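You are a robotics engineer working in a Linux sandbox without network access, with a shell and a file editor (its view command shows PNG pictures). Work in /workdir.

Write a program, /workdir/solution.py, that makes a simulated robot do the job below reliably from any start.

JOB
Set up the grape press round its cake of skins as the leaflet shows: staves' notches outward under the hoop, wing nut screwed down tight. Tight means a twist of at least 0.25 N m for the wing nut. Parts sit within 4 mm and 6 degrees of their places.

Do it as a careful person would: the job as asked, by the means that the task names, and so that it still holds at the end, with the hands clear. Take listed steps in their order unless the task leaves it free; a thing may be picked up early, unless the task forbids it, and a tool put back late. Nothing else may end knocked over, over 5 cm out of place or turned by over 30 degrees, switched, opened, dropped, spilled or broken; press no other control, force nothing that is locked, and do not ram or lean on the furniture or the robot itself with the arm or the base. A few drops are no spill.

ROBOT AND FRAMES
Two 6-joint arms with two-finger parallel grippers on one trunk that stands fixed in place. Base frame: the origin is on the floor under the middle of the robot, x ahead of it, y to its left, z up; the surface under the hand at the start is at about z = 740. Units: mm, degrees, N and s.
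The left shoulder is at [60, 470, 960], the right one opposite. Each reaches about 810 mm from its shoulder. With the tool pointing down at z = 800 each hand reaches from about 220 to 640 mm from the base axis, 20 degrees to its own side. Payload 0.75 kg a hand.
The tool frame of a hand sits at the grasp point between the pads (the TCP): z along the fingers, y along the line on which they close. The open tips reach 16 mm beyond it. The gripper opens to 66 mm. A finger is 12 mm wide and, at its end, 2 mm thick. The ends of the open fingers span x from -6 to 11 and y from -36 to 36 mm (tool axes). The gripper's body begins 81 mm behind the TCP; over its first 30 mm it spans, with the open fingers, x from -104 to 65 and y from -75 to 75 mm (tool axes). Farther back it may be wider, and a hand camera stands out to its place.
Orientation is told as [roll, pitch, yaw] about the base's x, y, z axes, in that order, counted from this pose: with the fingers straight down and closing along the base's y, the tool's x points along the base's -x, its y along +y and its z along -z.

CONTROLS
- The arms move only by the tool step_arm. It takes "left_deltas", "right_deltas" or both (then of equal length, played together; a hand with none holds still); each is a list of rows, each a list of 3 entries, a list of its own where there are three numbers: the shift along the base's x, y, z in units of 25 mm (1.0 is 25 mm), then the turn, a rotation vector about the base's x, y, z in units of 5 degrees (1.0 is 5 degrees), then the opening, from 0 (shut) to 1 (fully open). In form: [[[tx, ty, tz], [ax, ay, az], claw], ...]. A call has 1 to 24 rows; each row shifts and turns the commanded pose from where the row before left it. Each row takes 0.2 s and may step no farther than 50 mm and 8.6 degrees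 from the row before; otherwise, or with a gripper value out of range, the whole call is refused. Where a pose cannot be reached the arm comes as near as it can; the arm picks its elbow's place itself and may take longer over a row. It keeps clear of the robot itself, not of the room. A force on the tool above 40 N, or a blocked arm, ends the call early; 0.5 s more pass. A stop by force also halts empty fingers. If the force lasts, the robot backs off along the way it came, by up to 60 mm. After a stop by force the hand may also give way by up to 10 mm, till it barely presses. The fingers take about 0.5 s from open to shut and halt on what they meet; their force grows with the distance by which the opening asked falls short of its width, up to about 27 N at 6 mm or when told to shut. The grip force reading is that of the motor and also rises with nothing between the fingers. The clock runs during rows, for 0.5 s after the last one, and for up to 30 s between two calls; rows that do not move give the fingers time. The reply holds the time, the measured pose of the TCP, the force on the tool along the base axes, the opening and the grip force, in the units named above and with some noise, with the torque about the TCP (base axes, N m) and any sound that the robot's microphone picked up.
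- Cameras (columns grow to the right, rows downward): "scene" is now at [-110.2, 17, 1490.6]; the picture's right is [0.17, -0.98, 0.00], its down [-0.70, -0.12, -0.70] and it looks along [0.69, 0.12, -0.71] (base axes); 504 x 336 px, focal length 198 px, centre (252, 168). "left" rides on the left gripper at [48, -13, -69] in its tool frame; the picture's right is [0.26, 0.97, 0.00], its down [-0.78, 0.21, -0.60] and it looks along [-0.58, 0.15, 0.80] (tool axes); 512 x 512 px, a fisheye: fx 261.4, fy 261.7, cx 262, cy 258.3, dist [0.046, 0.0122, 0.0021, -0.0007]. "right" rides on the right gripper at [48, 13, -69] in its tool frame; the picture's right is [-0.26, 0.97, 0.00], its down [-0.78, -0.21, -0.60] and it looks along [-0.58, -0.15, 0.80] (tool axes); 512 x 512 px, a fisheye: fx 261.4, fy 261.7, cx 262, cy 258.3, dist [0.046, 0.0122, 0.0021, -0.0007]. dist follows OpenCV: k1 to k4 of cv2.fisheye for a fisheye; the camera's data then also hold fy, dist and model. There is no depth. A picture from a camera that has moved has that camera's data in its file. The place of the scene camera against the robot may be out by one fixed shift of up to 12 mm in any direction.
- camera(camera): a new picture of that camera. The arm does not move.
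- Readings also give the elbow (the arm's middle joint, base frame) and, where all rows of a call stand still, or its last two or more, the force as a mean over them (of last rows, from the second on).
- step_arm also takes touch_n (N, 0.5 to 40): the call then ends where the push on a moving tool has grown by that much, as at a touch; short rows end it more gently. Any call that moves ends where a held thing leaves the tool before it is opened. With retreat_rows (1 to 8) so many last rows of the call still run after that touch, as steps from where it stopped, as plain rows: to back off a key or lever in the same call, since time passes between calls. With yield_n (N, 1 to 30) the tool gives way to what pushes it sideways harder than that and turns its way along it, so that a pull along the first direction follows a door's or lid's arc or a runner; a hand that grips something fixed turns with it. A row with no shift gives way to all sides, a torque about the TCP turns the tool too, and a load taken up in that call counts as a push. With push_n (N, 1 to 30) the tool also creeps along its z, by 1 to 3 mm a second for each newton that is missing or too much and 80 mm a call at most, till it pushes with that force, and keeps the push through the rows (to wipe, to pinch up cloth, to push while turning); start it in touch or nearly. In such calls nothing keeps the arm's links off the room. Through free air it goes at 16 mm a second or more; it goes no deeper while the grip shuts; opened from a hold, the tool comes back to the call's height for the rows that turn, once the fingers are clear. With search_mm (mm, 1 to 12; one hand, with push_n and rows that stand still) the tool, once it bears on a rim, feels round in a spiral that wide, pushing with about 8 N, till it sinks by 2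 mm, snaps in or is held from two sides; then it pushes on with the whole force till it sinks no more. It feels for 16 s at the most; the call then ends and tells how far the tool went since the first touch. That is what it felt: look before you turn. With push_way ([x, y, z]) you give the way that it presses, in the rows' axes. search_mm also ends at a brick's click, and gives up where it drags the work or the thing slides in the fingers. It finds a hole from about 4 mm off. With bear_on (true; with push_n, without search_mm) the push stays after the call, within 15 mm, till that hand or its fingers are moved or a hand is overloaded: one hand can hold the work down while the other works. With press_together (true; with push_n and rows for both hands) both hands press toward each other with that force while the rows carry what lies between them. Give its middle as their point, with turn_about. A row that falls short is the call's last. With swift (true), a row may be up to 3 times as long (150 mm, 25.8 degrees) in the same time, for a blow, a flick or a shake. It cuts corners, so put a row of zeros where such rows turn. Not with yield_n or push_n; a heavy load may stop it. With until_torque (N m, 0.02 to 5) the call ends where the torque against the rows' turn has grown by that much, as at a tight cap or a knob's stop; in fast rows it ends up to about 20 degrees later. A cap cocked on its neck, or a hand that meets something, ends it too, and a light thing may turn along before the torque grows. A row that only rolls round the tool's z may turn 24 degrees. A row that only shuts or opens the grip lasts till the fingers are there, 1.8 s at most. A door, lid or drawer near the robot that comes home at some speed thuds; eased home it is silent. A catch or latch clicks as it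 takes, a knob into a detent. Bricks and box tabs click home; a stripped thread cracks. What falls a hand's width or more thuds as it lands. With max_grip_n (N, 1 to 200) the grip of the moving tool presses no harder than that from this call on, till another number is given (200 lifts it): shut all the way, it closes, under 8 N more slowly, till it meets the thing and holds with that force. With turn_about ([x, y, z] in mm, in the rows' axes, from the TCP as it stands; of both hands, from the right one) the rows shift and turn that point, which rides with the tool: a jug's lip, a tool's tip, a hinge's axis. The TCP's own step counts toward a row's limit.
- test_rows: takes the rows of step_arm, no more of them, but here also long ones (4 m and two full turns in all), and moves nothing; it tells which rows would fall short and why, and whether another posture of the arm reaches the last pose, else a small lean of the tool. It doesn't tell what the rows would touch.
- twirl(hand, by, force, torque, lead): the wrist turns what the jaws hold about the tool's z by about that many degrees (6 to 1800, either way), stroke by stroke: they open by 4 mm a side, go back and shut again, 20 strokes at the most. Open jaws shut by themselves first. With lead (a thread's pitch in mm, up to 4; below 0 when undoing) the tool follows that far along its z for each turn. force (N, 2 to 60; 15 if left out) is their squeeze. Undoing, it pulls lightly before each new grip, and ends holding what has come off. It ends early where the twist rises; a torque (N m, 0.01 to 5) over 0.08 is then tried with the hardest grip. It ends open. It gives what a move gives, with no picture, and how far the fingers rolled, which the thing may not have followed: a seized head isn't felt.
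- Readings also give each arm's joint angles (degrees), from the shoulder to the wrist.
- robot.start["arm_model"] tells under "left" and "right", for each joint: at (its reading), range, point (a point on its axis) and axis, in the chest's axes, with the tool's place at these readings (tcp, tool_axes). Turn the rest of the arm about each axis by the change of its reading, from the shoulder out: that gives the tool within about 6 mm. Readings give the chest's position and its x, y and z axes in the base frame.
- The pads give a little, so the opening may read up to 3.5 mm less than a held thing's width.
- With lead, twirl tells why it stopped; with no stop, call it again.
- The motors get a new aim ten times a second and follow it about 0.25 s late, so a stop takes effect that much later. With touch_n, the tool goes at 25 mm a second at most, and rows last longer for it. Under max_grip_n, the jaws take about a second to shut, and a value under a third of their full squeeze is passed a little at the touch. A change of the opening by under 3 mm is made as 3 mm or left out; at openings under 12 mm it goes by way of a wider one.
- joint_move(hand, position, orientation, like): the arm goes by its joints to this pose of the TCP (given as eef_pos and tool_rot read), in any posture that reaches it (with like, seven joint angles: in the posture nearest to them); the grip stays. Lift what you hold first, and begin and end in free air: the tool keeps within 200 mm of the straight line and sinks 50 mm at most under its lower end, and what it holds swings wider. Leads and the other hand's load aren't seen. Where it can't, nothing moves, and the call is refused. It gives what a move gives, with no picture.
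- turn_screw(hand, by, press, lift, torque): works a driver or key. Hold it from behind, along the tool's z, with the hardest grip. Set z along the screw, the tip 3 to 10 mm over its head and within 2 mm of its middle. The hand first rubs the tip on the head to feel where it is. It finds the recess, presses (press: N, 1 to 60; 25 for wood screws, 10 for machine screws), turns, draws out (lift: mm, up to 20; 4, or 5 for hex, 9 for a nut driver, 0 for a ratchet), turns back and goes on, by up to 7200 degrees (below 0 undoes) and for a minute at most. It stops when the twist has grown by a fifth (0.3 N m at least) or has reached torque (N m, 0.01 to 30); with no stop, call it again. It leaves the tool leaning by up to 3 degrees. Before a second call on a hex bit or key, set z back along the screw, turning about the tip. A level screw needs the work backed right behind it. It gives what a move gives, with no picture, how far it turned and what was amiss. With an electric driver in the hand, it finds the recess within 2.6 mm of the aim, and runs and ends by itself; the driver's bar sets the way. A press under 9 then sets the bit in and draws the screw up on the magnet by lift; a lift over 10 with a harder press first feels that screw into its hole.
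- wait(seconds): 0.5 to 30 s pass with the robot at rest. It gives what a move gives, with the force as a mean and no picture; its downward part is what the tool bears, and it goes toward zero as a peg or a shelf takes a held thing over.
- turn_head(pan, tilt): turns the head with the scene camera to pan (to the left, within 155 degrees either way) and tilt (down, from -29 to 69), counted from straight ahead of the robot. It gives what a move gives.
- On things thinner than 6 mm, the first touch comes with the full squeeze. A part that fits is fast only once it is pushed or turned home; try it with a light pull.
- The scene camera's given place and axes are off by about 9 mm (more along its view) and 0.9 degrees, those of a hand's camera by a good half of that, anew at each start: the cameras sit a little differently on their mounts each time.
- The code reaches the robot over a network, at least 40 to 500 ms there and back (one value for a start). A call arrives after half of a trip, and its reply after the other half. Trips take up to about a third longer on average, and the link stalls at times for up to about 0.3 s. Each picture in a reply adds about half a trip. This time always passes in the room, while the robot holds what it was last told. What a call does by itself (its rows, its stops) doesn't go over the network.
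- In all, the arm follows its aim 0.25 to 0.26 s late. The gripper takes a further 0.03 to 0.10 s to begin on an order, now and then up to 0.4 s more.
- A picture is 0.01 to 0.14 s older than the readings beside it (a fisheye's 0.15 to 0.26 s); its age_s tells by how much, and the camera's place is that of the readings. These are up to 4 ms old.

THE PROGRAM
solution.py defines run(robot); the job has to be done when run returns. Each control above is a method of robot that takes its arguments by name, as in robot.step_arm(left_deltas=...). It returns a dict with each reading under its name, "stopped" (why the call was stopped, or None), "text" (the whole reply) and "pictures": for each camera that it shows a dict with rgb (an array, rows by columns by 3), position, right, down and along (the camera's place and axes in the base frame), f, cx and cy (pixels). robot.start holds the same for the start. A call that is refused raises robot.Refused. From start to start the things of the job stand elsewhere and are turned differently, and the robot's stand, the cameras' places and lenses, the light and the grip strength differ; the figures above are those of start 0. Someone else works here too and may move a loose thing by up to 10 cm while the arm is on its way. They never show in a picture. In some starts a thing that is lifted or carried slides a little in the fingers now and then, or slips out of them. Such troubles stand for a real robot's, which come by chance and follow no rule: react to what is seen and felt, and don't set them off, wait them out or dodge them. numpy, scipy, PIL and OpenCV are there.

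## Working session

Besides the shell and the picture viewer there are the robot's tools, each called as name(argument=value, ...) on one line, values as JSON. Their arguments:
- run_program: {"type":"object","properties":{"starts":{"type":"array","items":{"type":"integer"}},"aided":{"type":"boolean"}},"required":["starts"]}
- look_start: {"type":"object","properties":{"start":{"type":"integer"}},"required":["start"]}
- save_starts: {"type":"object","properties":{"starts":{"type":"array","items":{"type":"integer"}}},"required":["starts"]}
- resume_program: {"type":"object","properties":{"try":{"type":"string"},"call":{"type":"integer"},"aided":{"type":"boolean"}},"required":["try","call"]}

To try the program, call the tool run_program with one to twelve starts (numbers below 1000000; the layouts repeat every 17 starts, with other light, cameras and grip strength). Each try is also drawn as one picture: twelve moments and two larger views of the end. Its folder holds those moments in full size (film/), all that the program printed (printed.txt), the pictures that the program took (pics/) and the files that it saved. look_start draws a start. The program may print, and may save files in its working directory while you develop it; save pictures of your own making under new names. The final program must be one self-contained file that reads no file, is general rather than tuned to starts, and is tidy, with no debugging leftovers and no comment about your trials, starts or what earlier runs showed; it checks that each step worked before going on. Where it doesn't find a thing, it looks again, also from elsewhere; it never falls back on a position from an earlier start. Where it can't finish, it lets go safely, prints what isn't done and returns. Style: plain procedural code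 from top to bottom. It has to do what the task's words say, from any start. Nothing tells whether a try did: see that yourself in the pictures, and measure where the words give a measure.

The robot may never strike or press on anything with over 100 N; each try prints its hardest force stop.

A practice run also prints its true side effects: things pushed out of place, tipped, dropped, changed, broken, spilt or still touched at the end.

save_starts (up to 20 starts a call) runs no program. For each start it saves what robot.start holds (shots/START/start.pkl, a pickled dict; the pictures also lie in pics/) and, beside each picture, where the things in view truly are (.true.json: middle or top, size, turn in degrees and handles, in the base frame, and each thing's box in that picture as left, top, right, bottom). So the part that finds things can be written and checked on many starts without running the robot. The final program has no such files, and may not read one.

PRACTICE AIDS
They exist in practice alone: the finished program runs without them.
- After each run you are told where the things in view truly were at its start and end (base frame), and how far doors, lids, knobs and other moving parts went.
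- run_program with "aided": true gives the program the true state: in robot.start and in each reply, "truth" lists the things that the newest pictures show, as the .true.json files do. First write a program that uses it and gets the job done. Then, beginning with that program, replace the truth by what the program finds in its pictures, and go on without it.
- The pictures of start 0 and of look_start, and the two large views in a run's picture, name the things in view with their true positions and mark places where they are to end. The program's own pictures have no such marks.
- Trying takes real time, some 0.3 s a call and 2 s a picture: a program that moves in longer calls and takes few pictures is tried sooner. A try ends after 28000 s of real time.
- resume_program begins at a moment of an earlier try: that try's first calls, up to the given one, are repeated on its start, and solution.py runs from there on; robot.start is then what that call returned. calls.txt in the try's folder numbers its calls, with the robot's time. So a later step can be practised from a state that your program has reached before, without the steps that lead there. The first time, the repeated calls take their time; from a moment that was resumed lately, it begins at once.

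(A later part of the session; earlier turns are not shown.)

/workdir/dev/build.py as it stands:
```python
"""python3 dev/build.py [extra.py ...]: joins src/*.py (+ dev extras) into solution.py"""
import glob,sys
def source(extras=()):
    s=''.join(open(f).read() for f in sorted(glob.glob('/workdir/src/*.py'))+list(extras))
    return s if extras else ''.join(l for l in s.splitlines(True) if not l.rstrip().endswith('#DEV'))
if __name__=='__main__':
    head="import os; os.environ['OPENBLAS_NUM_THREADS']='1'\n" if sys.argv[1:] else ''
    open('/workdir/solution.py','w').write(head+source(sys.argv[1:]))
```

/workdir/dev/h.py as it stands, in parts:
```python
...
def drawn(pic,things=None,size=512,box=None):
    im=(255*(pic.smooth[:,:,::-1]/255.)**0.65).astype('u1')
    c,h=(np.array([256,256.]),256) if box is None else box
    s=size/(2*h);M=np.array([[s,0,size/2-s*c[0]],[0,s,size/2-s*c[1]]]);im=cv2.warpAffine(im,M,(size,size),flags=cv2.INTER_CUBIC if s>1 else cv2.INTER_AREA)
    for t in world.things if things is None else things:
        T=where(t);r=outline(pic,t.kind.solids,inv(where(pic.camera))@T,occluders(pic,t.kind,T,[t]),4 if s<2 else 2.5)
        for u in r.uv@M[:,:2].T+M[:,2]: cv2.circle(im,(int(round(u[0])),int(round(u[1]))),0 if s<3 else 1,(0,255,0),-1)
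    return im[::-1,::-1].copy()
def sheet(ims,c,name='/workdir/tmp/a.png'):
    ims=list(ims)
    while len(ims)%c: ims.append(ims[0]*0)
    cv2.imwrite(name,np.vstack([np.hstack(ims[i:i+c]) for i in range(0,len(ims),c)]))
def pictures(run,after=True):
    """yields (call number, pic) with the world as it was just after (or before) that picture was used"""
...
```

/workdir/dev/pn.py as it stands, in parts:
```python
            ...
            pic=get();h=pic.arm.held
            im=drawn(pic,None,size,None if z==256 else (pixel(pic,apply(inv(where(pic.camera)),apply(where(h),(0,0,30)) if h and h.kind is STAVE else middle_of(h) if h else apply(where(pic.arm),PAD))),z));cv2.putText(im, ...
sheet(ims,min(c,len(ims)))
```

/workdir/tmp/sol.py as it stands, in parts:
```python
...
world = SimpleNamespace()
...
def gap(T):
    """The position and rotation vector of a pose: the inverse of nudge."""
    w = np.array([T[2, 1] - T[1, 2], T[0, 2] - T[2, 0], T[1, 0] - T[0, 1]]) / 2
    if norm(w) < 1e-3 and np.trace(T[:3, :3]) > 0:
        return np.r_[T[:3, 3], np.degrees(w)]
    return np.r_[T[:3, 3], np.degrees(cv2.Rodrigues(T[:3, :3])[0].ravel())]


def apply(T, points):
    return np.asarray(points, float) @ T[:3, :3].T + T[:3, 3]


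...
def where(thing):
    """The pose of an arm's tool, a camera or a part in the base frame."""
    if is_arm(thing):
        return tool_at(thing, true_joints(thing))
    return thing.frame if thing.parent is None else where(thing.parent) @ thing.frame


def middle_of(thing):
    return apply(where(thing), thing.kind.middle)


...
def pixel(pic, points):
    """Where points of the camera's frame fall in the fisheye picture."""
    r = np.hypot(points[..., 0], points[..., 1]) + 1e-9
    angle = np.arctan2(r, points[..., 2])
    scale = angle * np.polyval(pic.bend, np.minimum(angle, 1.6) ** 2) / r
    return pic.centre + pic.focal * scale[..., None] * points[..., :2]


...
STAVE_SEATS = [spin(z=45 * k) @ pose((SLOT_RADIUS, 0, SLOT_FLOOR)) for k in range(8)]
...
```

View /workdir/tmp/a.png

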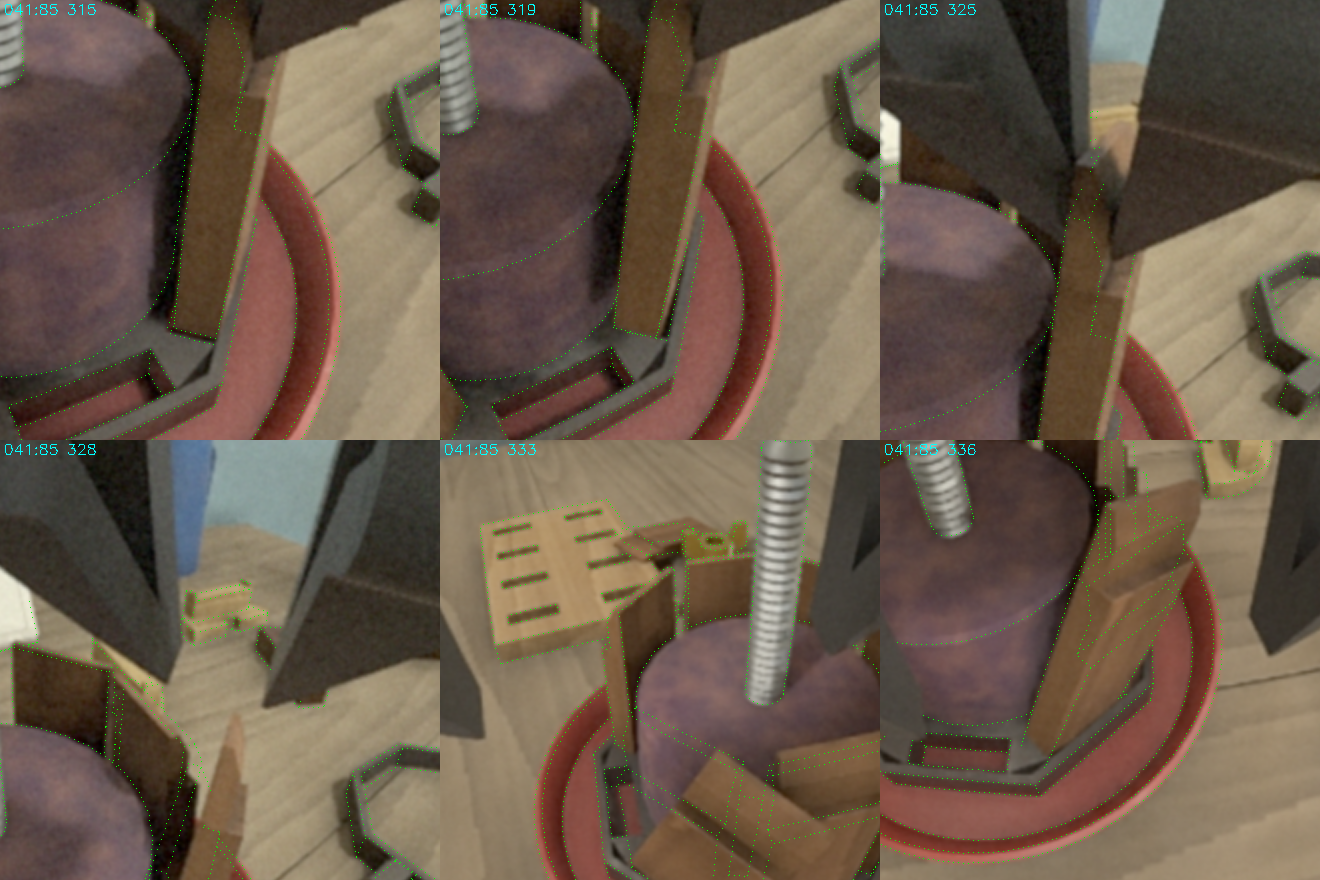

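```bash
cd /workdir; cat > dev/en.py <<'E'
import glob,re,sys,numpy as np
rows=[]
for f in sorted(glob.glob('/workdir/runs/0[34]*/out.txt')):
    if f.split('/')[3][:3]<sys.argv[1]: continue
    L=open(f).read().split('\n')
    for i,l in enumerate(L):
        m=re.search(r'entry (-?1) ([\d.]+) .*felt (-?[\d.]+) (\w+) \[(.*)\]$',l)
        if m:
            e=np.array(m[5].split(),float);nxt=L[i+1]
            res='retry' if 'entry' in nxt else 'ok' if 'seated?' in nxt and 'not seen' not in L[i+2] else 'BAD' if 'seat' in nxt else 'other'
            rows.append((max(float(m[3]),e[2]),f.split('/')[3],l.split()[0],m[2],m[3],e,res,l.split('] ',1)[1][10:]))
print(len(rows),sum(r[0]<4 for r in rows),sum(r[0]<5 for r in rows))
for r in sorted(rows,key=lambda r:r[0]):
    if r[0]>5 or r[6]!='ok': print(r[1],r[2],r[6],r[7])
E
python3 dev/en.py 034
```

```text
300 174 197
037_start84 [223 BAD  1 [-1.7  6.7 10.9] [-1.7  2.   9.4] [-1.   0.3  7.3] [-4.7  3.4  0.9] felt 0.0 True [-0.2  0.4 -0.4]
037_start69 [421 BAD 1 [-1.6 -4.7 11.4] [-0.5  0.7 10.2] [0.2 2.6 5.7] [-2.4 -3.9 -0.3] felt 0.2 True [0.6 1.  0.4]
037_start73 [266 BAD  1 [-1.8  6.8 12.9] [-0.8  1.2 11. ] [-0.3 -1.1  7.2] [-6.2  4.6 -0.4] felt 2.9 True [-0.8  0.8  1.3]
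037_start76 [303 retry 1 [-2.2 -5.  11.5] [-1.4  0.4 10.4] [-0.2  2.4  8.2] [ 4.9 -6.2 -2.2] felt 2.8 True [-0.3  8.   2.9]
034_start59 [282 BAD 1 [-1.1 -5.7 12.1] [-4.  -0.7 14.3] [-0.2  1.8  8.9] [-4.6  4.6 -1.6] felt 3.1 True [-0.   0.8  3. ]
037_start76 [319 retry 0.6 [-1.2 -5.3 13.9] [-1.1  0.1  9.8] [-0.4  1.4  9.2] [ 4.5 -4.5 -1.7] felt 3.6 True [-0.9  7.6  3.8]
034_start61 [394 ok  1 [-1.9  6.9 13. ] [-2.   1.4 13. ] [-2.4 -0.4 10.7] [1.  4.4 0.4] felt 5.1 True [1.4 0.1 3.8]
037_start76 [67 ok  1 [-0.1  4.7 11.5] [-0.4 -2.5  8.9] [-0.4 -4.8  7.9] [ 7.5 -5.2 -2.5] felt 5.1 True [ 0.1 -0.8  4.8]
037_start82 [266 ok  1 [-0.5  3.8 12.5] [-0.4 -0.7  8.5] [ 0.6 -1.9  6.9] [ 4.9  5.9 -1.7] felt 5.2 True [0.1 0.8 4.4]
034_start66 [97 ok 1 [-0.8 -3.3 10.9] [-1.   0.5  7.9] [-0.6  2.4  6.1] [ 5.4  5.3 -2. ] felt 3.8 True [-0.3  0.1  5.3]
035_start62 [430 ok  0.6 [-1.8  7.7 13. ] [ 0.2  0.5 12.1] [-1.  -0.5 13.3] [-6.2  9.8  1.5] felt 5.3 True [0.1 1.5 5. ]
034_start63 [623 ok 1 [-2.3 -6.3 11.9] [-2.5 -1.1 11.6] [0.7 1.5 8.7] [ 2.1 -3.2  3.1] felt 4.6 True [-0.7  1.2  5.4]
037_start80 [119 ok  1 [-0.2  5.8 12. ] [-0.2  0.8 10.1] [ 0.  -1.1  8. ] [ 7.3 -5.8 -2. ] felt 5.4 True [ 0.1 -0.7  5.1]
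034_start64 [250 ok  1 [ 0.   3.9 12.4] [ 0.6 -1.1 11.2] [-0.7 -5.8  9.1] [6.6 7.5 0. ] felt 4.9 True [-0.8 -3.9  5.5]
034_start66 [211 ok 1 [-0.2 -5.2 12.6] [-0.1  0.9  9. ] [-0.9  2.6  7.8] [ 4.3 -8.8 -1.9] felt 5.5 True [-0.7  0.9  5.2]
037_start82 [120 ok  0.6 [-2.2  4.1 13.6] [-1.6 -3.4 14.1] [ 0.8 -2.6 11.3] [ 7.7 -7.2 -1. ] felt 5.5 True [ 0.3 -0.4  5.1]
041_start88 [121 ok  1 [-0.8  4.4 12.2] [-1.1 -0.9  9.6] [-0.1 -2.5  7.8] [ 8.2 -7.3 -1.7] felt 5.6 True [-0.3  0.7  5. ]
037_start69 [148 ok  0.6 [ 0.9  4.5 14.4] [-0.5 -0.6  8. ] [ 0.1 -1.8  8. ] [ 6.6 -7.8 -2.7] felt 5.7 True [-0.1  0.4  5.2]
037_start78 [109 ok 1 [ 0.5 -3.8 12.1] [ 0.4  1.4 10.4] [ 0.9  2.7 11.6] [6.3 6.5 0.5] felt 5.7 True [ 0.3 -1.3  5.1]
037_start78 [299 BAD 1 [-0.6 -6.8  9.6] [ 1.5 -0.1  6.9] [-0.6  1.   8.5] [-4.6  3.9 -1.1] felt 5.8 True [-1.   1.   4.5]
037_start75 [153 ok  1 [-0.6  5.6 12.3] [-1.1 -1.   9.7] [ 0.  -2.4  8.6] [ 7.3 -7.9 -1.7] felt 5.9 True [-0.3  1.   5.3]
034_start60 [264 ok 1 [-1.8 -3.7 12.6] [-1.2 -1.2 10.9] [-2.3  0.8 11.7] [4.2 1.8 0.1] felt 6.0 True [0.9 0.1 5.2]
034_start60 [191 ok 1 [-0.2 -3.7 13.1] [-0.5  0.7  9.2] [0.4 3.1 7.9] [ 7.9  6.8 -1.8] felt 6.1 True [-0.  -0.4  5. ]
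034_start60 [382 ok 1 [-1.8 -6.6 11.5] [-1.6 -2.  10.1] [-0.6 -0.1  8.2] [-2.1  2.9  0.6] felt 5.6 True [ 1.7 -0.4  6.1]
034_start64 [348 ok 1 [-0.5 -6.  11.8] [-0.8 -2.4 10.9] [-1.3 -0.3 11.6] [-3.2  4.9  2.8] felt 6.2 True [ 1.2 -0.1  6.1]
037_start80 [175 ok 1 [-1.  -4.2 12.8] [-0.6  0.6 10.7] [0.4 2.3 7.8] [ 4.   3.5 -1. ] felt 6.2 True [ 0.1 -0.5  5.5]
037_start75 [263 ok 0.6 [-0.1 -4.2 13.8] [-0.9  3.  12. ] [-0.3  3.9 12.4] [  4.9 -10.5  -0.9] felt 6.3 True [-0.5  0.3  5.5]
034_start62 [157 ok  0.6 [ 0.2  4.7 14.7] [-1.5 -2.4 16.1] [ 0.5 -2.   8.3] [ 4.8 -7.1 -1.6] felt 6.4 True [-0.   0.2  6.1]
034_start66 [298 ok 0.6 [-0.9 -4.8 13.4] [-1.  -0.1 11.2] [-0.6  1.4  6.9] [ 4.6 -5.5 -2.2] felt 6.5 True [-0.7  1.5  6.3]
041_start86 [90 ok 1 [ 0.8 -4.6 12.1] [0.5 0.4 9.8] [0.9 1.4 7.4] [ 6.7  4.3 -1.4] felt 6.5 True [0.4 0.8 6.4]
034_start61 [284 ok 1 [ 0.1 -5.3 11.8] [ 0.4  0.9 12.4] [-0.2  2.6  9.2] [ 3.8 -6.4 -0.3] felt 5.8 True [-0.3  0.2  6.9]
041_start87 [93 ok  1 [ 0.3  3.9 12. ] [ 0.5 -1.1 10.7] [ 0.8 -4.6 13.4] [ 3.7 -4.   0.1] felt 7.0 True [0.4 0.5 6.5]
034_start51 [326 ok  1 [ 3.5  9.3 14.1] [-1.2  3.6  8.7] [1.3 2.4 7.9] [ 2.6 -6.4 -2.7] felt 7.3 True [ 0.3 -1.9  7.3]
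037_start69 [455 ok 1 [-2.2 -7.6 11.8] [-1.9 -1.5 12.3] [-0.6 -0.4 10.7] [-3.9  6.6  2.4] felt 7.3 True [ 1.1 -0.3  7.3]
037_start78 [162 ok  1 [0.9 6.9 8.9] [ 0.9 -1.   8.8] [ 2.2 -3.2 10.1] [ 5.  -3.6  0.9] felt 7.3 True [ 1.  -3.9  7.1]
034_start61 [321 BAD 1 [-2.3 -6.8 12.2] [-1.4 -1.2 12.2] [-0.8  1.3  9.9] [-5.   4.2 -1.5] felt 7.3 True [-3.  -0.7  8.2]
041_start85 [325 BAD 0.6 [-0.2 -4.2 10.3] [-1.6  2.4  9.3] [-1.2  2.3  8.8] [ 2.9 -5.5 -1. ] felt 8.8 True [-1.8  0.8  7.2]
037_start76 [220 retry 1 [-2.4 -4.7 11.8] [-0.9  1.2 10.6] [-2.3  7.1 13.6] [-5.5  5.8  7.3] felt 10.5 True [-1.1 -3.9  7.7]
037_start78 [150 retry  0.6 [ 0.3  5.3 12.5] [ 0.6 -2.4 13.5] [ 2.9 -2.8 12.4] [ 5.1 -3.1  0. ] felt 11.0 True [1.9 0.7 9.3]
041_start85 [315 retry 1 [-0.5 -5.1  9.9] [-0.3  3.1 10.8] [ 1.1  2.3 11.2] [ 3.1 -5.9  0.2] felt 11.1 True [ 0.9  4.8 10.7]
037_start69 [409 retry 0.6 [-1.9 -4.7 13.7] [-0.6  3.3 11.7] [-1.3  6.7 13.4] [-2.8 -4.5  8.9] felt 11.3 True [-0.2 -6.4 11. ]
037_start76 [232 retry 0.6 [-2.2 -7.6  9.3] [-1.  -0.9  9.3] [-1.2 -0.2 11.6] [-4.6  4.7  2.6] felt 10.8 True [-1.5  2.3 11.4]
034_start64 [335 retry 0.6 [-1.8 -8.8 13.7] [-2.5 -1.7 14. ] [-2.4 -0.4 13.7] [-0.7  2.6  3.3] felt 12.0 True [ 1.  -0.3 12.2]
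034_start62 [340 other  0.6 [-0.2  8.8 14. ] [-1.   1.1 12.5] [-0.   0.2 12.3] [-4.5  8.6  0.4] felt 10.7 True [ 0.2 -0.2 12.6]
037_start78 [140 retry  1 [-0.8  5.  11.6] [-1.4 -2.4 12.4] [-0.1 -5.4 13.4] [ 4.3 -4.2  1.3] felt 13.0 True [-1.1 -7.7 13. ]
034_start53 [243 retry 1 [-3.8 -6.4 12. ] [-1.9  1.8 10.4] [-2.8  4.3 14. ] [-4.9  5.3  6.9] felt 12.0 True [-3.  11.8 13.1]
041_start87 [237 retry 1 [-1.2 -5.5 11.7] [-1.5 -1.5 10.9] [-1.2  8.5 12.4] [-4.   3.6  8.4] felt 10.5 True [-1.4 -0.6 13.1]
037_start72 [293 other 0 [ 2.5 -1.1 13.5] [-1.8 -1.3  6. ] felt 13.9 True [ 1.7 -2.8 13.1]
041_start88 [406 retry  0.6 [-1.3  3.3 14. ] [-1.6 -1.6 13.3] [-0.7 -7.9 14. ] [2.3 3.2 9.4] felt 13.1 True [-0.4  2.2 13.9]
034_start59 [398 retry  1 [-2.3  3.3 12.2] [-1.4 -2.3 11. ] [ 0.3 -7.8 14.1] [ 2.1  4.6 -0.6] felt 14.1 True [ 0.1 -0.1 13.9]
037_start68 [101 retry  0.6 [-0.4  2.6 15.8] [-0.1 -4.7 17.5] [ 1.5 -3.1 14.3] [ 2.7 -2.7  3. ] felt 14.3 True [ 1.   5.9 14.2]
035_start62 [340 other  1 [-1.   8.1 11.2] [-1.7  0.9 10.2] [ 1.   0.4 14.4] [-4.1 10.3  2.3] felt 14.4 True [ 0.7  0.8 14.4]
034_start64 [387 retry  0.6 [-1.4  7.9 14. ] [-2.9  0.2 11.7] [-1.1 -0.6 14.4] [-2.1  6.7  1.7] felt 14.4 True [-0.3  0.9 14.5]
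037_start68 [92 retry  1 [ 0.4  4.8 11.3] [ 1.  -0.2 11.9] [ 1.8 -3.6 14.6] [ 4.  -3.9  1.9] felt 14.6 True [ 0.9  4.2 13.3]
037_start69 [345 retry 1 [-1.3 -5.8 12.5] [-0.7  5.9 10.1] [-1.   8.3 14.6] [-2.9 -5.4  8.9] felt 14.6 True [ 0.1 -5.4 14.5]
034_start62 [330 retry  1 [-1.   6.3 12.1] [-1.3  0.9 10.9] [ 1.4 -0.1 14.5] [-4.7  9.1  0.4] felt 14.5 True [ 0.9  0.6 14.7]
037_start72 [274 retry 0 [ 0.5  2.2 14.7] [-3.7  6.9  4.8] felt 14.7 True [ 0.6  2.  14.6]
037_start69 [399 retry 1 [-1.  -6.  12.2] [-2.  -1.  11.3] [-1.8  6.7 14.2] [-3.7 -3.9  8.4] felt 14.2 True [ 0.1 -4.  14.8]
037_start72 [242 retry 0 [ 0.3  0.8 14.8] [-3.3  6.   5.8] felt 14.8 True [ 0.3  0.9 14.6]
034_start64 [325 retry 1 [-1.4 -7.2 13. ] [-2.3 -2.  13.8] [-2.3 -0.  15. ] [-3.8  5.8  3.6] felt 15.0 True [-0.8 -0.4 15. ]
041_start87 [257 retry 1 [-1.2 -5.4 12.9] [-0.5  3.3 11.1] [-0.6  6.2 15. ] [-4.7  3.5  9. ] felt 15.0 True [-0.8  4.3 14.8]
034_start62 [318 retry  0.6 [-0.6  7.5 13.8] [-1.3  1.  11.4] [-0.1  1.2 15.1] [-3.7  9.4  0.1] felt 15.1 True [ 0.4  0.6 14.9]
035_start62 [326 other  0.6 [-0.2  6.4 13.7] [-1.6  0.  11.7] [ 1.4 -0.  14.7] [-3.7  8.   2.2] felt 14.7 True [ 0.9  2.3 15.1]
035_start62 [419 other  1 [-2.1  8.2 11.4] [-0.3  0.8 11.1] [-1.6  2.8 15. ] [-5.5  8.1  1.2] felt 15.0 True [-1.1  5.3 15.1]
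034_start62 [309 retry  1 [-1.   7.5 12.4] [-1.4 -0.1 11.3] [ 0.2 -1.4 13.9] [-4.  10.2  0.3] felt 15.2 True [ 0.9  0.1 14.9]
034_start64 [378 retry  1 [-1.3  7.7 11.7] [-2.2  1.  11.7] [ 0.5 -0.6 13.7] [-3.7  6.7  4.5] felt 14.6 True [ 1.   0.5 15.2]
037_start69 [324 retry 1 [-2.5 -6.6 12.4] [-2.   1.9 10.9] [-2.7  5.3 15.1] [-3.7 -5.4  8.5] felt 15.1 True [-0.2 -5.  15.2]
037_start69 [355 other 0.6 [-2.1 -5.2 14. ] [-0.9  7.2 11.6] [-0.5  8.8 13.9] [-3.2 -5.7  7.3] felt 13.8 True [-0.7 -4.6 15.2]
037_start72 [252 retry 0 [ 0.4  1.3 15.2] [-0.5  0.2  4.2] felt 15.2 True [ 0.3  1.4 14.8]
037_start78 [286 retry 0.6 [-2.4 -7.8 13.6] [-2.1 -1.1 12.4] [-2.8  0.4 14.7] [-7.1  5.8  7. ] felt 14.7 True [-1.6  3.6 15.2]
034_start57 [366 retry 1 [-1.  -6.1 11.3] [0.7 3.6 9. ] [-1.7  4.6 12.7] [-3.3 -6.4  4.6] felt 11.8 True [-0.8 -8.  15.4]
034_start59 [407 retry  0.6 [ 0.   2.3 13.6] [-0.9 -3.4 12.4] [-0.8 -6.3 14.9] [3.1 6.1 0.9] felt 14.9 True [-0.4  3.3 15.4]
035_start62 [350 other  0.6 [-0.6  6.8 13.2] [-2.   1.1 11.3] [ 0.8  1.8 15.1] [-4.9  9.5  0.4] felt 15.1 True [ 1.3  4.1 15.4]
037_start78 [464 retry  1 [-2.1  5.8 12.1] [-3.   1.8 12.4] [-2.1 -1.  15.4] [-0.5  3.8  0.9] felt 15.4 True [-0.2 -0.9 15.3]
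034_start64 [174 other 0.6 [-0.8 -3.5 13.3] [ 0.1  3.9 12.3] [ 0.4  4.2 14.9] [5.  3.7 1. ] felt 14.9 True [ 0.1 -9.  15.5]
037_start78 [473 other  0.6 [-1.3  3.9 13.9] [-2.   1.1 13.8] [-3.5 -0.9 15.5] [1.  2.9 1.6] felt 15.5 True [ 0.  -0.8 15.3]
041_start88 [395 retry  1 [-1.9  5.  12.5] [-2.  -0.3 11.8] [-1.1 -3.6 15.2] [2.7 2.8 0.6] felt 15.2 True [-0.7  3.3 15.5]
037_start78 [444 retry  1 [-2.6  7.3 12.1] [-3.   2.1 12.4] [-3.1 -0.5 15.6] [0.9 4.3 0. ] felt 15.6 True [-0.2 -1.1 15.6]
034_start60 [368 retry 0.6 [-1.6 -4.8 13.3] [-0.6 -1.  12.4] [-2.4  1.  15.2] [-4.3  4.   4.4] felt 15.2 True [-2.2  0.1 15.7]
035_start62 [311 other  1 [-1.3  7.7 11.6] [-1.6  1.  10.7] [ 1.   1.4 15. ] [-4.6  8.8 -0.2] felt 15.0 True [ 1.2  3.5 15.7]
034_start60 [359 retry 1 [-1.7 -7.4 11.5] [-2.2 -7.2 11.6] [-3.7 -4.1 15.7] [-3.7  4.3  4.9] felt 15.7 True [-2.3 -4.8 15.9]
034_start64 [116 retry 1 [-0.6 -6.9 12.6] [-0.5  1.  11.8] [-0.2 -2.  15.7] [-4.9  6.   1.4] felt 15.7 True [-0.3 -5.3 15.9]
034_start64 [160 retry 1 [-0.2 -3.6 11.2] [-0.1  1.3  8.8] [ 0.2  5.7 15. ] [ 4.3  3.7 -2.7] felt 15.0 True [-0.3  1.  15.9]
034_start59 [431 other  0.6 [-0.   3.4 14.1] [-0.5 -4.2 12.6] [ 0.3 -7.4 15.3] [-0.1  0.9  7.5] felt 15.3 True [ 0.4  4.5 16.1]
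034_start53 [255 retry 0.6 [-2.5 -7.6 14.1] [-3.4 -5.9 13.7] [-3.  -3.9 16.2] [-3.6  6.2  8.5] felt 16.2 True [-1.6 -5.  16.2]
034_start59 [422 retry  1 [-0.8  4.9 12. ] [-1.3 -1.2 11. ] [-0.5 -6.9 15.3] [1.  1.1 8.2] felt 15.3 True [-0.   4.3 16.2]
037_start78 [453 retry  0.6 [-1.7  5.1 13.4] [-4.6  0.1 15.3] [-3.5 -3.3 16.2] [0.8 2.1 1.9] felt 16.2 True [-3.6 -3.2 16.1]
034_start66 [288 retry 1 [-3.8 -4.9 14.3] [-5.2  1.4 15.2] [-4.2  4.3 16.3] [ 4.4 -5.5  5.1] felt 16.3 True [-4.3  2.5 16.1]
037_start78 [277 retry 1 [-2.5 -7.7 12.1] [-2.9 -5.4 11.9] [-3.3 -0.4 15.5] [-5.7  5.2  7.1] felt 15.5 True [-1.5 -0.6 16.3]
034_start51 [219 retry  1 [-3.   5.2 14.2] [-4.4 -0.1 15. ] [-1.8 -4.9 15.9] [ 2.2 -1.6  5.5] felt 15.9 True [-1.9 -2.4 16.4]
034_start51 [398 retry 1 [ 0.8 -4.  14.9] [-1.6  5.  16.5] [ 1.6  6.5 16.4] [ 3.7 -5.5  1.4] felt 16.4 True [ 1.1  6.3 16.4]
037_start73 [243 retry  1 [-2.3  7.9 11.7] [-2.3  4.  11.7] [-3.6  0.9 15.6] [-4.5  4.3  9.4] felt 15.6 True [-2.   2.4 16.4]
037_start73 [253 retry  0.6 [-1.2  7.7 14.5] [-3.   5.7 14. ] [-3.3  3.2 16.5] [-6.4  5.   7.4] felt 16.5 True [-1.7  5.7 16.5]
034_start53 [266 retry 1 [-2.4 -6.7 12.5] [-2.3 -0.9 11. ] [-3.3  3.6 14.7] [-6.   5.3  9.7] felt 14.7 True [-1.7  1.6 16.6]
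034_start59 [259 retry 1 [-1.1 -5.5 12. ] [-2.  -3.  11.8] [-2.3  4.  14.5] [-6.4  6.1  6.2] felt 14.5 True [-1.7  9.2 16.8]
037_start69 [333 retry 0.6 [-3.9 -6.4 15.5] [-4.9 -5.9 15.6] [-4.3 -1.9 16.5] [-5.1 -3.4 10.7] felt 16.5 True [-3.9 -2.3 16.8]
034_start51 [228 retry  0.6 [-1.7  5.7 15.7] [-3.1 -0.6 16.1] [-1.2 -5.2 16.9] [-0.9  1.2  8.9] felt 16.9 True [-1.9 -1.8 16.7]
041_start87 [246 retry 0.6 [-1.9 -7.6 13.7] [-2.2 -0.8 12.7] [-1.6  2.5 14.5] [-4.9  5.4  9.4] felt 14.5 True [-1.5  0.7 17. ]
034_start53 [279 other 0.6 [ -2.3 -10.   14.9] [-3.1 -9.4 14.8] [-3.9 -5.6 16.6] [-5.   6.1 10.6] felt 16.6 True [-2.  -1.4 17.1]
034_start59 [270 retry 0.6 [-2.1 -9.9 14.3] [-3.8 -8.9 14. ] [-3.5 -4.9 15.9] [-4.7  4.8  7.7] felt 15.9 True [-1.5 -3.6 17.1]
034_start51 [240 retry  1 [-0.4  3.8 15.4] [-2.3 -1.1 16.2] [-1.4 -5.8 17.2] [-1.3  2.2  8.6] felt 17.2 True [-1.4 -2.3 16.8]
041_start87 [278 other 0.6 [ -3.7 -10.3  15.1] [-5.2 -9.8 14.9] [-5.  -2.2 17. ] [-5.6  5.9 10.2] felt 17.0 True [-4.5 -0.5 17.2]
034_start52 [238 retry  1 [-4.5  5.5 14.5] [-5.6  0.1 15. ] [-3.7 -2.9 16.2] [-3.8  5.3  7.7] felt 16.2 True [-3.7 -2.1 17.3]
034_start62 [144 retry  1 [-2.4  4.5 15.3] [-3.  -2.7 16.1] [-2.  -6.5 17.3] [ 3.6 -6.2  4.4] felt 17.3 True [-2.2 -2.8 17.2]
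034_start52 [247 retry  0.6 [-0.3  3.8 14.8] [-2.5 -1.4 16.6] [-3.1 -3.4 17.5] [-3.   2.5  6. ] felt 17.5 True [-3.  -2.  17.5]
034_start64 [106 retry  0.6 [-2.2  1.6 15.9] [-3.1 -4.7 17.1] [-2.  -6.9 18. ] [ 4.6 -6.6  4.3] felt 18.0 True [-2.5 -2.6 17.2]
034_start51 [254 other  0.6 [-3.   3.2 17.4] [-4.5 -2.2 18.7] [-2.  -6.3 19.3] [-1.   1.8  7.5] felt 19.3 True [-2.4 -1.7 18. ]
```

```bash
cd /workdir/dev; cat > ft2.py <<'E'
"""ft2.py run,n,n ...: the foot of the held stave, with and without outlines"""
from h import *
ims=[]
for spec in sys.argv[1:]:
    run,*ns=spec.split(',')
    P=dict(pictures(run));Q=dict(pictures(run,False))
    for n in map(int,ns):
        pic=Q[n]();h=pic.arm.held;c=pixel(pic,apply(inv(where(pic.camera)),apply(where(h),(0,0,12))));at=h.at
        pic=P[n]();t=[t for t in world.things if t.at==at][0]
        seat=min(STAVE_SEATS,key=lambda s:norm((where(world.base)@s-where(t))[:3,3]))
        print(run,n,gap(inv(where(world.base)@seat)@where(t)),[(q['centre'],q['yaw'],q['tilt']) for q in world.robot.truth if norm(np.array(q['centre'])-middle_of(t))<15],middle_of(t))
        im=drawn(pic,None,330,(c,50));cv2.putText(im,f'{run} {n}',(3,14),0,.5,(255,255,0));ims+=[im,drawn(pic,[],330,(c,50))]
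sheet(ims,4)
E
python3 ft2.py 041:85,315,325 034:61,321 037:76,220,232 037:69,409
```

```text
041:85 315 [ 0.9  4.8 10.7  1.8 -0.4  0.4] [([369.0, -34.0, 833.0], -149.0, 2)] [367.2 -42.2 827.4]
041:85 325 [-1.8  0.8  7.2 -1.6  0.2  0.4] [([370.0, -33.0, 832.0], -148.0, 5)] [368.7 -40.2 824. ]
034:61 321 [-3.  -0.7  8.2 -0.1  0.2  0.5] [([434.0, 80.0, 824.0], 145.0, 1)] [434.6  81.2 825.5]
037:76 220 [-1.1 -3.9  7.7 -9.8 -0.  -0. ] [([370.0, 33.0, 829.0], 133.0, 11)] [373.3  32.5 824.2]
037:76 232 [-1.5  2.3 11.4  0.3  0.   0.5] [([374.0, 37.0, 832.0], 135.0, 2)] [375.2  34.6 828.6]
037:69 409 [ -0.2  -6.4  11.  -10.6  -1.    0.4] [([447.0, -159.0, 830.0], -133.0, 11)] [ 450.2 -156.2  827.3]
```

View /workdir/tmp/a.png

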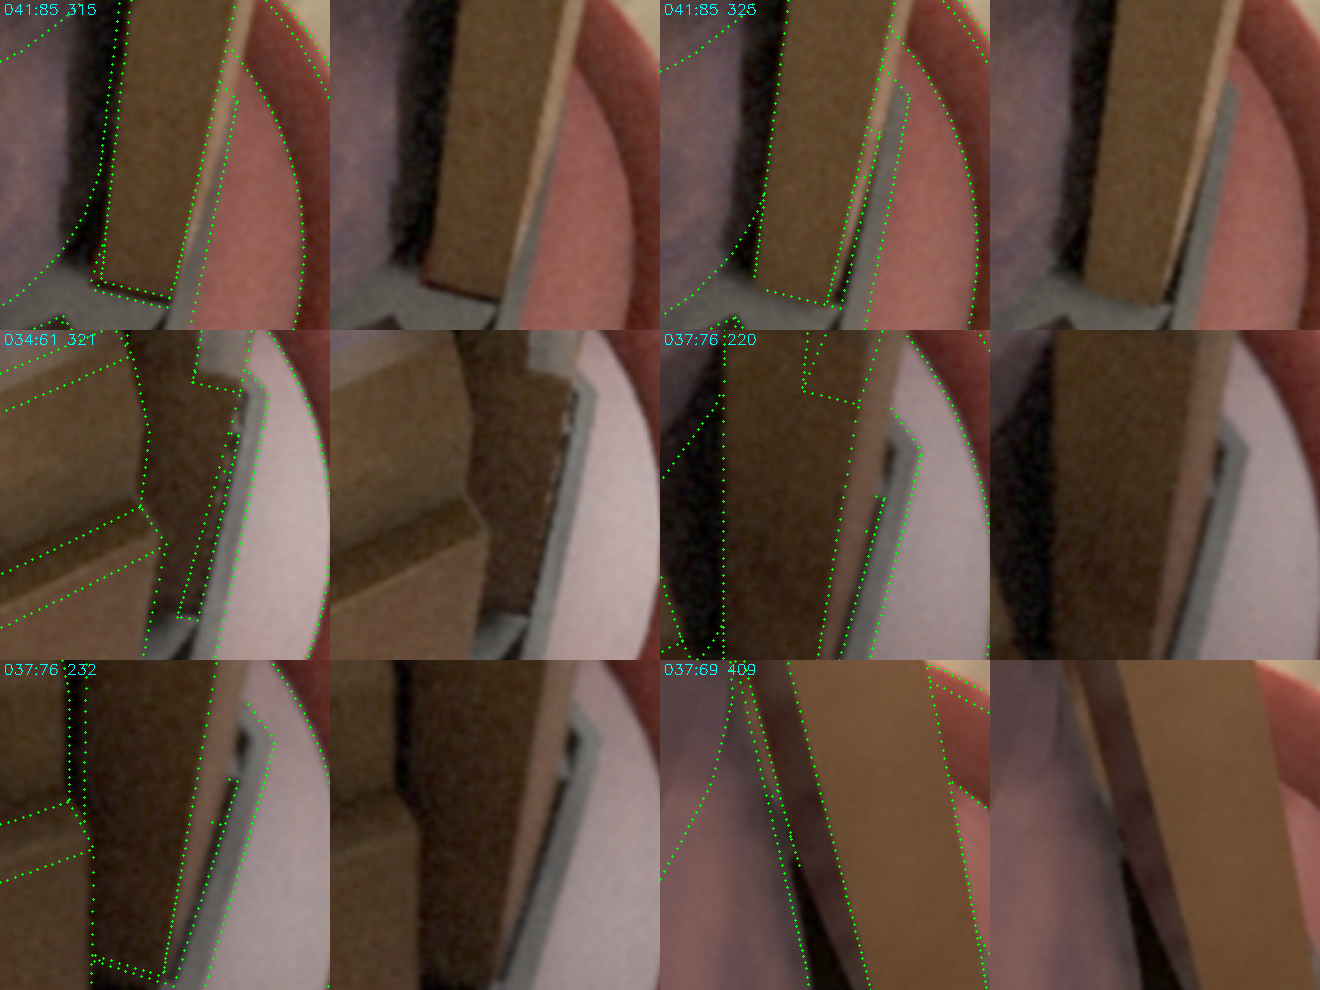

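```bash
cd /workdir; sed -n 1,345p src/d_vision.py
```

```text
# ------------------------------------------------------------------ pictures

# Red against green, green against blue and brightness, as logarithms and counted
# from the table's colour: mean and spread for each stuff, in light and in shade.
TINTS = {
    "oak": [(0.25, 0.22, -0.55, 0.08, 0.15, 0.6), (0.19, 0.12, -0.1, 0.06, 0.1, 0.4),
            (0.34, 0.36, -1.3, 0.07, 0.18, 0.5)],
    "dark": [(0.17, 0.02, -0.47, 0.07, 0.12, 0.35), (0.29, 0.3, -1.25, 0.09, 0.18, 0.55)],
    "brass": [(0.06, 0.65, 0.1, 0.08, 0.2, 0.6), (0.17, 0.92, -0.7, 0.08, 0.25, 0.6)],
    "iron": [(-0.06, -0.16, -0.5, 0.06, 0.08, 0.35), (0, -0.08, -1.2, 0.12, 0.16, 0.55)],
    "red": [(0.7, -0.2, -0.4, 0.3, 0.15, 0.7), (0.95, 0, -1.4, 0.25, 0.2, 0.7)],
    "pine": [(0.06, 0.22, 0.1, 0.05, 0.09, 0.55), (0.11, 0.36, -0.65, 0.05, 0.1, 0.45)],
    "cake": [(0.25, -0.42, -0.5, 0.15, 0.15, 0.6)],
    "steel": [(-0.15, -0.25, 0.2, 0.1, 0.12, 0.8)],
    "rack": [(0.1, 0.17, 0.2, 0.05, 0.08, 0.5)],
    "finger": [(-0.15, -0.25, -0.9, 0.12, 0.15, 0.7)],
    "table": [(0, 0, 0, 0.05, 0.1, 0.6)],
    "paper": [(-0.12, -0.17, 0.8, 0.06, 0.08, 0.3)],
    "blue": [(-0.65, -0.75, -0.3, 0.25, 0.25, 0.7)]}


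def pixel(pic, points):
    """Where points of the camera's frame fall in the fisheye picture."""
    r = np.hypot(points[..., 0], points[..., 1]) + 1e-9
    angle = np.arctan2(r, points[..., 2])
    scale = angle * np.polyval(pic.bend, np.minimum(angle, 1.6) ** 2) / r
    return pic.centre + pic.focal * scale[..., None] * points[..., :2]


def sight(pic, uv):
    """The unit rays through these pixels."""
    xy = (uv - pic.centre) / pic.focal
    angle = bent = norm(xy, axis=-1, keepdims=True) + 1e-9
    for _ in range(6):
        angle = bent / np.polyval(pic.bend, angle ** 2)
    return np.concatenate([xy * np.sin(angle) / bent, np.cos(angle)], -1)


def in_picture(pic, uv):
    return ((uv > 3) & (uv < pic.size - 4)).all(-1) & (norm(uv - pic.centre, axis=-1) < 292)


def sample(image, uv):
    flat = uv.astype("f4").reshape(len(uv), -1, 2)
    values = cv2.remap(image, flat[..., 0], flat[..., 1], cv2.INTER_LINEAR,
                       borderMode=cv2.BORDER_REPLICATE)
    return values.reshape(uv.shape[:-1] + image.shape[2:])


def table_colour(pic, tint):
    grid = np.mgrid[250:650:6, -500:500:6, TABLE:TABLE + 1].reshape(3, -1).T
    uv = pixel(pic, apply(inv(where(pic.camera)), grid))
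    colours = sample(tint, uv[in_picture(pic, uv)])
    colours = colours[colours[:, 2] > np.median(colours[:, 2]) - 0.4]
    near = np.abs(colours[:, :2] - np.median(colours[:, :2], 0)).max(1) < 0.07
    return np.median(colours[near], 0)


def take_picture(arm):
    shot = world.robot.camera(camera=arm.side)["pictures"][arm.side]
    rgb = shot["rgb"].astype("f4")
    fade_play(arm)
    pic = SimpleNamespace(
        arm=arm, camera=arm.camera, size=np.array(rgb.shape[1::-1]), maps={},
        centre=np.array([shot["cx"], shot["cy"]]), focal=np.array([shot["f"], shot["fy"]]),
        bend=np.r_[shot["dist"][::-1], 1], smooth=cv2.GaussianBlur(rgb, (0, 0), 0.6),
        hand=fingertips(arm.width + 1) + finger_roots(arm.width))
    logs = np.log(cv2.GaussianBlur(rgb, (0, 0), 0.8) + 3)
    tint = np.dstack([logs[..., 0] - logs[..., 1], logs[..., 1] - logs[..., 2], logs.mean(2)])
    if arm.white is None:
        arm.white = table_colour(pic, tint)
    pic.tint = tint - arm.white
    return pic


def likeness(pic, stuff, blur=0):
    """For each pixel, from 0 to 1, how much its colour is that of the stuff."""
    if (stuff, blur) not in pic.maps:
        if blur:
            pic.maps[stuff, blur] = cv2.GaussianBlur(likeness(pic, stuff), (0, 0), blur)
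        else:
            off = np.min([np.square((pic.tint - tint[:3]) / tint[3:]) @ np.full(3, 1 / 3, "f4")
                          for tint in np.float32(TINTS[stuff])], 0)
            pic.maps[stuff, blur] = 1 / (1 + off * off * off)
    return pic.maps[stuff, blur]


# ------------------------------------------------------------------ fitting shapes

SURE_OF_FACING = 12


def crossing(solid, origin, rays):
    """Where rays enter and leave a convex solid, and the faces that they cross."""
    slope = rays @ solid.normals.T
    t = (solid.offsets - solid.normals @ origin) / np.where(np.abs(slope) < 1e-9, 1e-9, slope)
    enter, leave = np.where(slope < 0, t, -1e9), np.where(slope >= 0, t, 1e9)
    i, j, row = enter.argmax(1), leave.argmin(1), np.arange(len(rays))
    return enter[row, i], leave[row, j], solid.normals[i], -solid.normals[j]


def cast(scene, rays):
    """What the rays meet first among (solids, pose): depth, normal, stuff, index."""
    depth, normal = np.full(len(rays), 1e9), np.zeros((len(rays), 3))
    stuff, owner = np.full(len(rays), "", "U6"), np.full(len(rays), -1)
    for index, (solids, T) in enumerate(scene):
        origin, local = -T[:3, 3] @ T[:3, :3], rays @ T[:3, :3]
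        for solid in solids:
            way = solid.middle - origin
            limit = way @ way - solid.radius ** 2
            hit = np.flatnonzero(local @ way > (np.sqrt(limit) if limit > 0 else -1e9))
            if not len(hit):
                continue
            t, end, face, _ = crossing(solid, origin, local[hit])
            met = (t < end) & (t > 0)
            hit, t, end, face = hit[met], t[met], end[met], face[met]
            for hole in solid.holes:
                enter, leave, _, wall = crossing(hole, origin, local[hit])
                through = (enter <= t + 1e-3) & (leave > t)
                t[through], face[through] = leave[through], wall[through]
            first = t < np.minimum(end, depth[hit]) - 1e-3
            hit = hit[first]
            depth[hit], normal[hit] = t[first], face[first] @ T[:3, :3].T
            stuff[hit], owner[hit] = solid.stuff, index
    return depth, normal, stuff, owner


def outline(pic, solids, T, others, spacing):
    """Points on the visible edges of a shape, with the stuff on their two sides."""
    edges = np.vstack([solid.edges for solid in solids])
    eye = -T[:3, 3] @ T[:3, :3]
    facing = ((eye - edges[:, :1]) * edges[:, 2:]).sum(2)
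    sharp = (edges[:, 2] * edges[:, 3]).sum(1) < 0.9
    used = sharp | (facing.prod(1) < 0)
    edges, sharp = edges[used], sharp[used]
    ends = pixel(pic, apply(T, edges[:, :2]))
    run = np.r_[0, np.cumsum(np.minimum(norm(ends[:, 1] - ends[:, 0], axis=1), 500))]
    marks = np.arange(spacing / 2, run[-1], spacing)
    which = np.searchsorted(run, marks) - 1
    along = edges[which, 1] - edges[which, 0]
    points = edges[which, 0] + ((marks - run[which]) / np.diff(run)[which])[:, None] * along
    uv = pixel(pic, apply(T, points))
    across = (pixel(pic, apply(T, points + 1e-3 * along)) - uv)[:, ::-1] * [-1, 1]
    across /= norm(across, axis=1)[:, None] + 1e-12
    rays = sight(pic, np.vstack([uv - 0.3 * across, uv + 0.3 * across]))
    depth, normal, stuff, owner = [a.reshape((2, len(uv)) + a.shape[1:])
                                   for a in cast([(solids, T)] + others, rays)]
    step = ((normal[0] * normal[1]).sum(1) < 0.9) | (stuff[0] != stuff[1])
    step |= np.abs(depth[0] - depth[1]) > 6
    front = np.abs(depth.min(0) - norm(points - eye, axis=1)) < np.where(sharp[which], 2.5, 12)
    front &= np.where(depth[0] < depth[1], owner[0], owner[1]) == 0
    seen = step & front & in_picture(pic, uv)
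    points, uv = points[seen], uv[seen]
    shifts = np.stack([pixel(pic, apply(T, points + 0.01 * axis)) - uv for axis in np.eye(3)], -1)
    flow = 100 * np.concatenate([shifts, np.radians(np.cross(points[:, None], shifts))], -1)
    return SimpleNamespace(points=points, uv=uv, across=across[seen], flow=flow,
                           stuff=stuff[:, seen], own=owner[:, seen] == 0)


def contrast(pic, rim, twists, blur):
    """For each small move of the shape, how well its outline encloses its colours."""
    score = np.zeros(len(twists))
    for stuff in set(rim.stuff[rim.own].tolist()):
        side = (rim.stuff[1] == stuff) * 1.0 - (rim.stuff[0] == stuff)
        border = side != 0
        if border.any():
            uv = rim.uv[border] + np.moveaxis(rim.flow[border] @ twists.T, 2, 0)
            inward = rim.across[border] * side[border, None] * (1.5 + 0.7 * blur)
            image = likeness(pic, stuff, blur)
            gain = (sample(image, uv + inward) - sample(image, uv - inward)).sum(1)
            score += gain * (0.4 if stuff in ("iron", "steel") else 1)
    return score


def edge_peaks(pic, rim, reach):
    """The picture's edges across each outline point: offsets and credibilities."""
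    s = np.arange(-reach - 1, reach + 1.01, 0.5)
    line = rim.uv[:, None] + s[:, None] * rim.across[:, None]
    aside = 1.2 * rim.across[:, None, ::-1] * [1, -1]
    colour = sum(sample(pic.smooth, line + k * aside) for k in (-1, 0, 1)) / 3
    change, level = colour[:, 4:] - colour[:, :-4], (colour[:, 4:] + colour[:, :-4]) / 2 + 12
    length = norm(level, axis=2)
    plain = (change * level).sum(2) / length
    size = np.sqrt(np.maximum(9 * np.square(change).sum(2) - 8 * plain ** 2, 0))
    before, here, after = size[:, :-2], size[:, 1:-1], size[:, 2:]
    peak = (here > before) & (here >= after)
    offset = s[3:-3] + peak * 0.25 * (before - after) / np.minimum(before - 2 * here + after, -1e-9)
    credit = peak * np.clip((here / length[:, 1:-1] - 0.03) / 0.15, 0, 1)
    for stuff in set(rim.stuff[rim.own].tolist()):
        for side, sign in ((0, -1), (1, 1)):
            mine = (rim.stuff[side] == stuff) & rim.own[side]
            if mine.any():
                spot, inward = line[mine, 3:-3], sign * rim.across[mine, None]
                inner = sample(likeness(pic, stuff), spot + 2 * inward)
                outer = sample(likeness(pic, stuff), spot - 2.5 * inward)
                outer *= (rim.stuff[1 - side, mine] != stuff)[:, None]
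                credit[mine] *= (0.15 + 0.85 * inner) * (1 - 0.7 * outer)
    return offset, credit


def rough_fit(pic, solids, T, cov, others):
    """Samples poses round T and keeps those that enclose the right colours."""
    twist, spread = np.zeros(6), cov
    for _ in range(6):
        rim = outline(pic, solids, T @ nudge(twist), others, 7)
        if len(rim.uv) < 6:
            break
        doubt = np.sqrt(np.einsum("pij,jk,pik->", rim.flow, spread, rim.flow) / len(rim.uv))
        if doubt < 2.5:
            break
        tries = world.dice.standard_normal((600, 6)) @ np.linalg.cholesky(spread).T
        score = contrast(pic, rim, tries, 5 if doubt > 16 else 3 if doubt > 7 else 1.5)
        score -= 0.15 * ((twist + tries) @ inv(cov) * (twist + tries)).sum(1)
        best = tries[np.argsort(-score)[:20]]
        twist, spread = twist + best.mean(0), 1.5 * np.cov(best.T) + 0.03 * spread
    return twist


def fit_shape(pic, solids, T, cov, others, front=-1e9):
    """Fits a shape that is expected at T, in the camera's frame, to the picture's edges."""
    cov = cov + 1e-4 * np.eye(6)
    twist = rough_fit(pic, solids, T, cov, others)
    for blurs in ((3, 2, 1.4), (1.4, 1, 0.7)):
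        rim = outline(pic, solids, T @ nudge(twist), others, 3)
        if len(rim.uv) < 15:
            return None
        offset, credit = edge_peaks(pic, rim, int(2.5 * blurs[0]) + 1)
        credit *= rim.points[:, 2:] > front
        slope, step = (rim.across[:, :, None] * rim.flow).sum(1), np.zeros(6)
        for blur in np.repeat(blurs, 3):
            odds = credit * np.exp(-0.5 * np.square((offset - (slope @ step)[:, None]) / blur))
            total = odds.sum(1) + 1e-9
            trust, error = total / (total + 0.12), (odds * offset).sum(1) / total
            votes = trust * np.where((rim.stuff == "steel").any(0), 4, 1) / max(blur, 1) ** 2
            weight, pull = slope.T @ (slope * votes[:, None]), slope.T @ (votes * error)
            step = solve(weight + inv(cov), pull - solve(cov, twist))
        twist, pull = twist + step, pull - weight @ step
    moved_uv = rim.uv + rim.flow @ step
    fill = np.zeros(rim.own.shape)
    for side, sign in ((0, -1), (1, 1)):
        for stuff in set(rim.stuff[side, rim.own[side]].tolist()):
            inner = sample(likeness(pic, stuff), moved_uv + 1.5 * sign * rim.across)
            fill[side] += inner * (rim.stuff[side] == stuff)
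    enclosed = contrast(pic, rim, step[None], 0)[0]
    return SimpleNamespace(
        weight=weight, pull=pull, count=len(trust), view=T @ nudge(twist), edges=trust.mean(),
        fill=fill[rim.own].mean(), merit=(trust - 0.4).sum() + enclosed / 2)


def occluders(pic, sort, T, leaving=()):
    """The hand and the known things that may overlap a thing at T in the picture."""
    to_camera = inv(where(pic.camera))
    scene = [(pic.hand, inv(pic.camera.frame)), (PLATFORM.solids, to_camera)]
    way = apply(to_camera @ T, sort.middle)
    for thing in world.things:
        if not any(thing is other for other in leaving):
            view = to_camera @ where(thing)
            other = apply(view, thing.kind.middle)
            span = sort.radius / norm(way) + thing.kind.radius / norm(other)
            if norm(way / norm(way) - other / norm(other)) < 1.2 * span:
                scene.append((thing.kind.solids, view))
    return scene


def parts_on(thing):
    return [part for part in world.things if part.parent is thing]


def fit_thing(pic, thing, variant=np.eye(4), doubt=0, parts=()):
    """Fits a known thing, or one shape of it and some of the parts on it."""
    T = where(thing)
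    G = adjoint(inv(variant)) @ sway_in_view(thing, pic.camera)
    solids = thing.kind.solids + [placed(solid, part.frame)
                                  for part in parts for solid in part.kind.solids]
    return fit_shape(pic, solids, inv(where(pic.camera)) @ T @ variant,
                     G @ world.cov @ G.T + doubt, occluders(pic, thing.kind, T, [thing, *parts]))


def convincing(fit, edges=0.46, fill=0.45):
    return fit is not None and fit.edges > edges and fit.fill > fill


def lookalikes(thing):
    """The turns of a loose or held thing that leave its outline much the same."""
    if thing.parent is world.base or thing.kind not in (STAVE, HOOP):
        return []
    if thing.kind is HOOP:
        return [spin(z=yaw) for yaw in (45, 90, 135)]
    axes = np.eye(3) if where(thing)[2, 2] < 0.95 else [UP]
    return [pose(STAVE.middle, 180 * axis) @ pose(-STAVE.middle) for axis in axes]


def best_variant(pic, thing, variants, doubt=0):
    """The best fit among these turns of a thing, and that turn."""
    fits = [fit_thing(pic, thing, variant, doubt) for variant in variants]
    best = np.argmax([fit.merit if fit else -np.inf for fit in fits])
    return fits[best], variants[best]


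def check_facing(pic, thing, fit):
    """Weighs the fit of a thing against its lookalikes, and turns it if one fits better."""
    rival, turn = best_variant(pic, thing, lookalikes(thing))
    if rival and (thing.parent or max(fit.edges, rival.edges) > 0.5):
        thing.facing += fit.merit - rival.merit
    if thing.facing >= 0:
        return fit
    level = thing.parent is None and lies_flat(thing)
    spread = [3, 3, 0.5, 0.5, 0.5, 3] if level else [2, 2, 2, 3, 3, 3]
    put(thing, where(thing) @ turn, thing.parent, spread)
    thing.facing = -thing.facing
    return fit_thing(pic, thing)


def track(pic, thing, doubts=(), parts=()):
    """Fits a known thing to the picture and, if it is there, updates the filter.

    Doubts are covariances of moves that it may have made; one is taken if it fits much better.
    """
    bar = (0.32 if parts else 0.39, 0.15 if is_arm(thing.parent) else 0.3) if doubts else ()
    fit, taken = fit_thing(pic, thing, parts=parts), 0
    for doubt in doubts:
        rival = fit_thing(pic, thing, doubt=doubt, parts=parts)
        if convincing(rival, *bar) and (
                fit is None or rival.merit > fit.merit + abs(fit.merit) / 12 + 2):
            fit, taken = rival, doubt
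    if not convincing(fit, *bar):
        return False
    world.cov[thing.at, thing.at] += taken
    if lookalikes(thing) and thing.facing < 3 * SURE_OF_FACING:
        fit = check_facing(pic, thing, fit)
        if not convincing(fit, *bar):
            return False
    absorb(thing, pic.camera, fit, 1.0 if parts else 0.14)
    thing.misses, thing.sightings = 0, thing.sightings + 1
    return True


def calibrate_mount(pic):
    """Finds how the camera sits on the hand from where it sees the fingertips."""
    tips = SimpleNamespace(frame=np.eye(4), parent=pic.arm, at=new_unknowns(np.zeros(6)))
    G = sway_in_view(tips, pic.camera)
    fits = [fit_shape(pic, fingertips(pic.arm.width), inv(pic.camera.frame),
                      G @ world.cov @ G.T, [], front=-20) for _ in range(3)]
```

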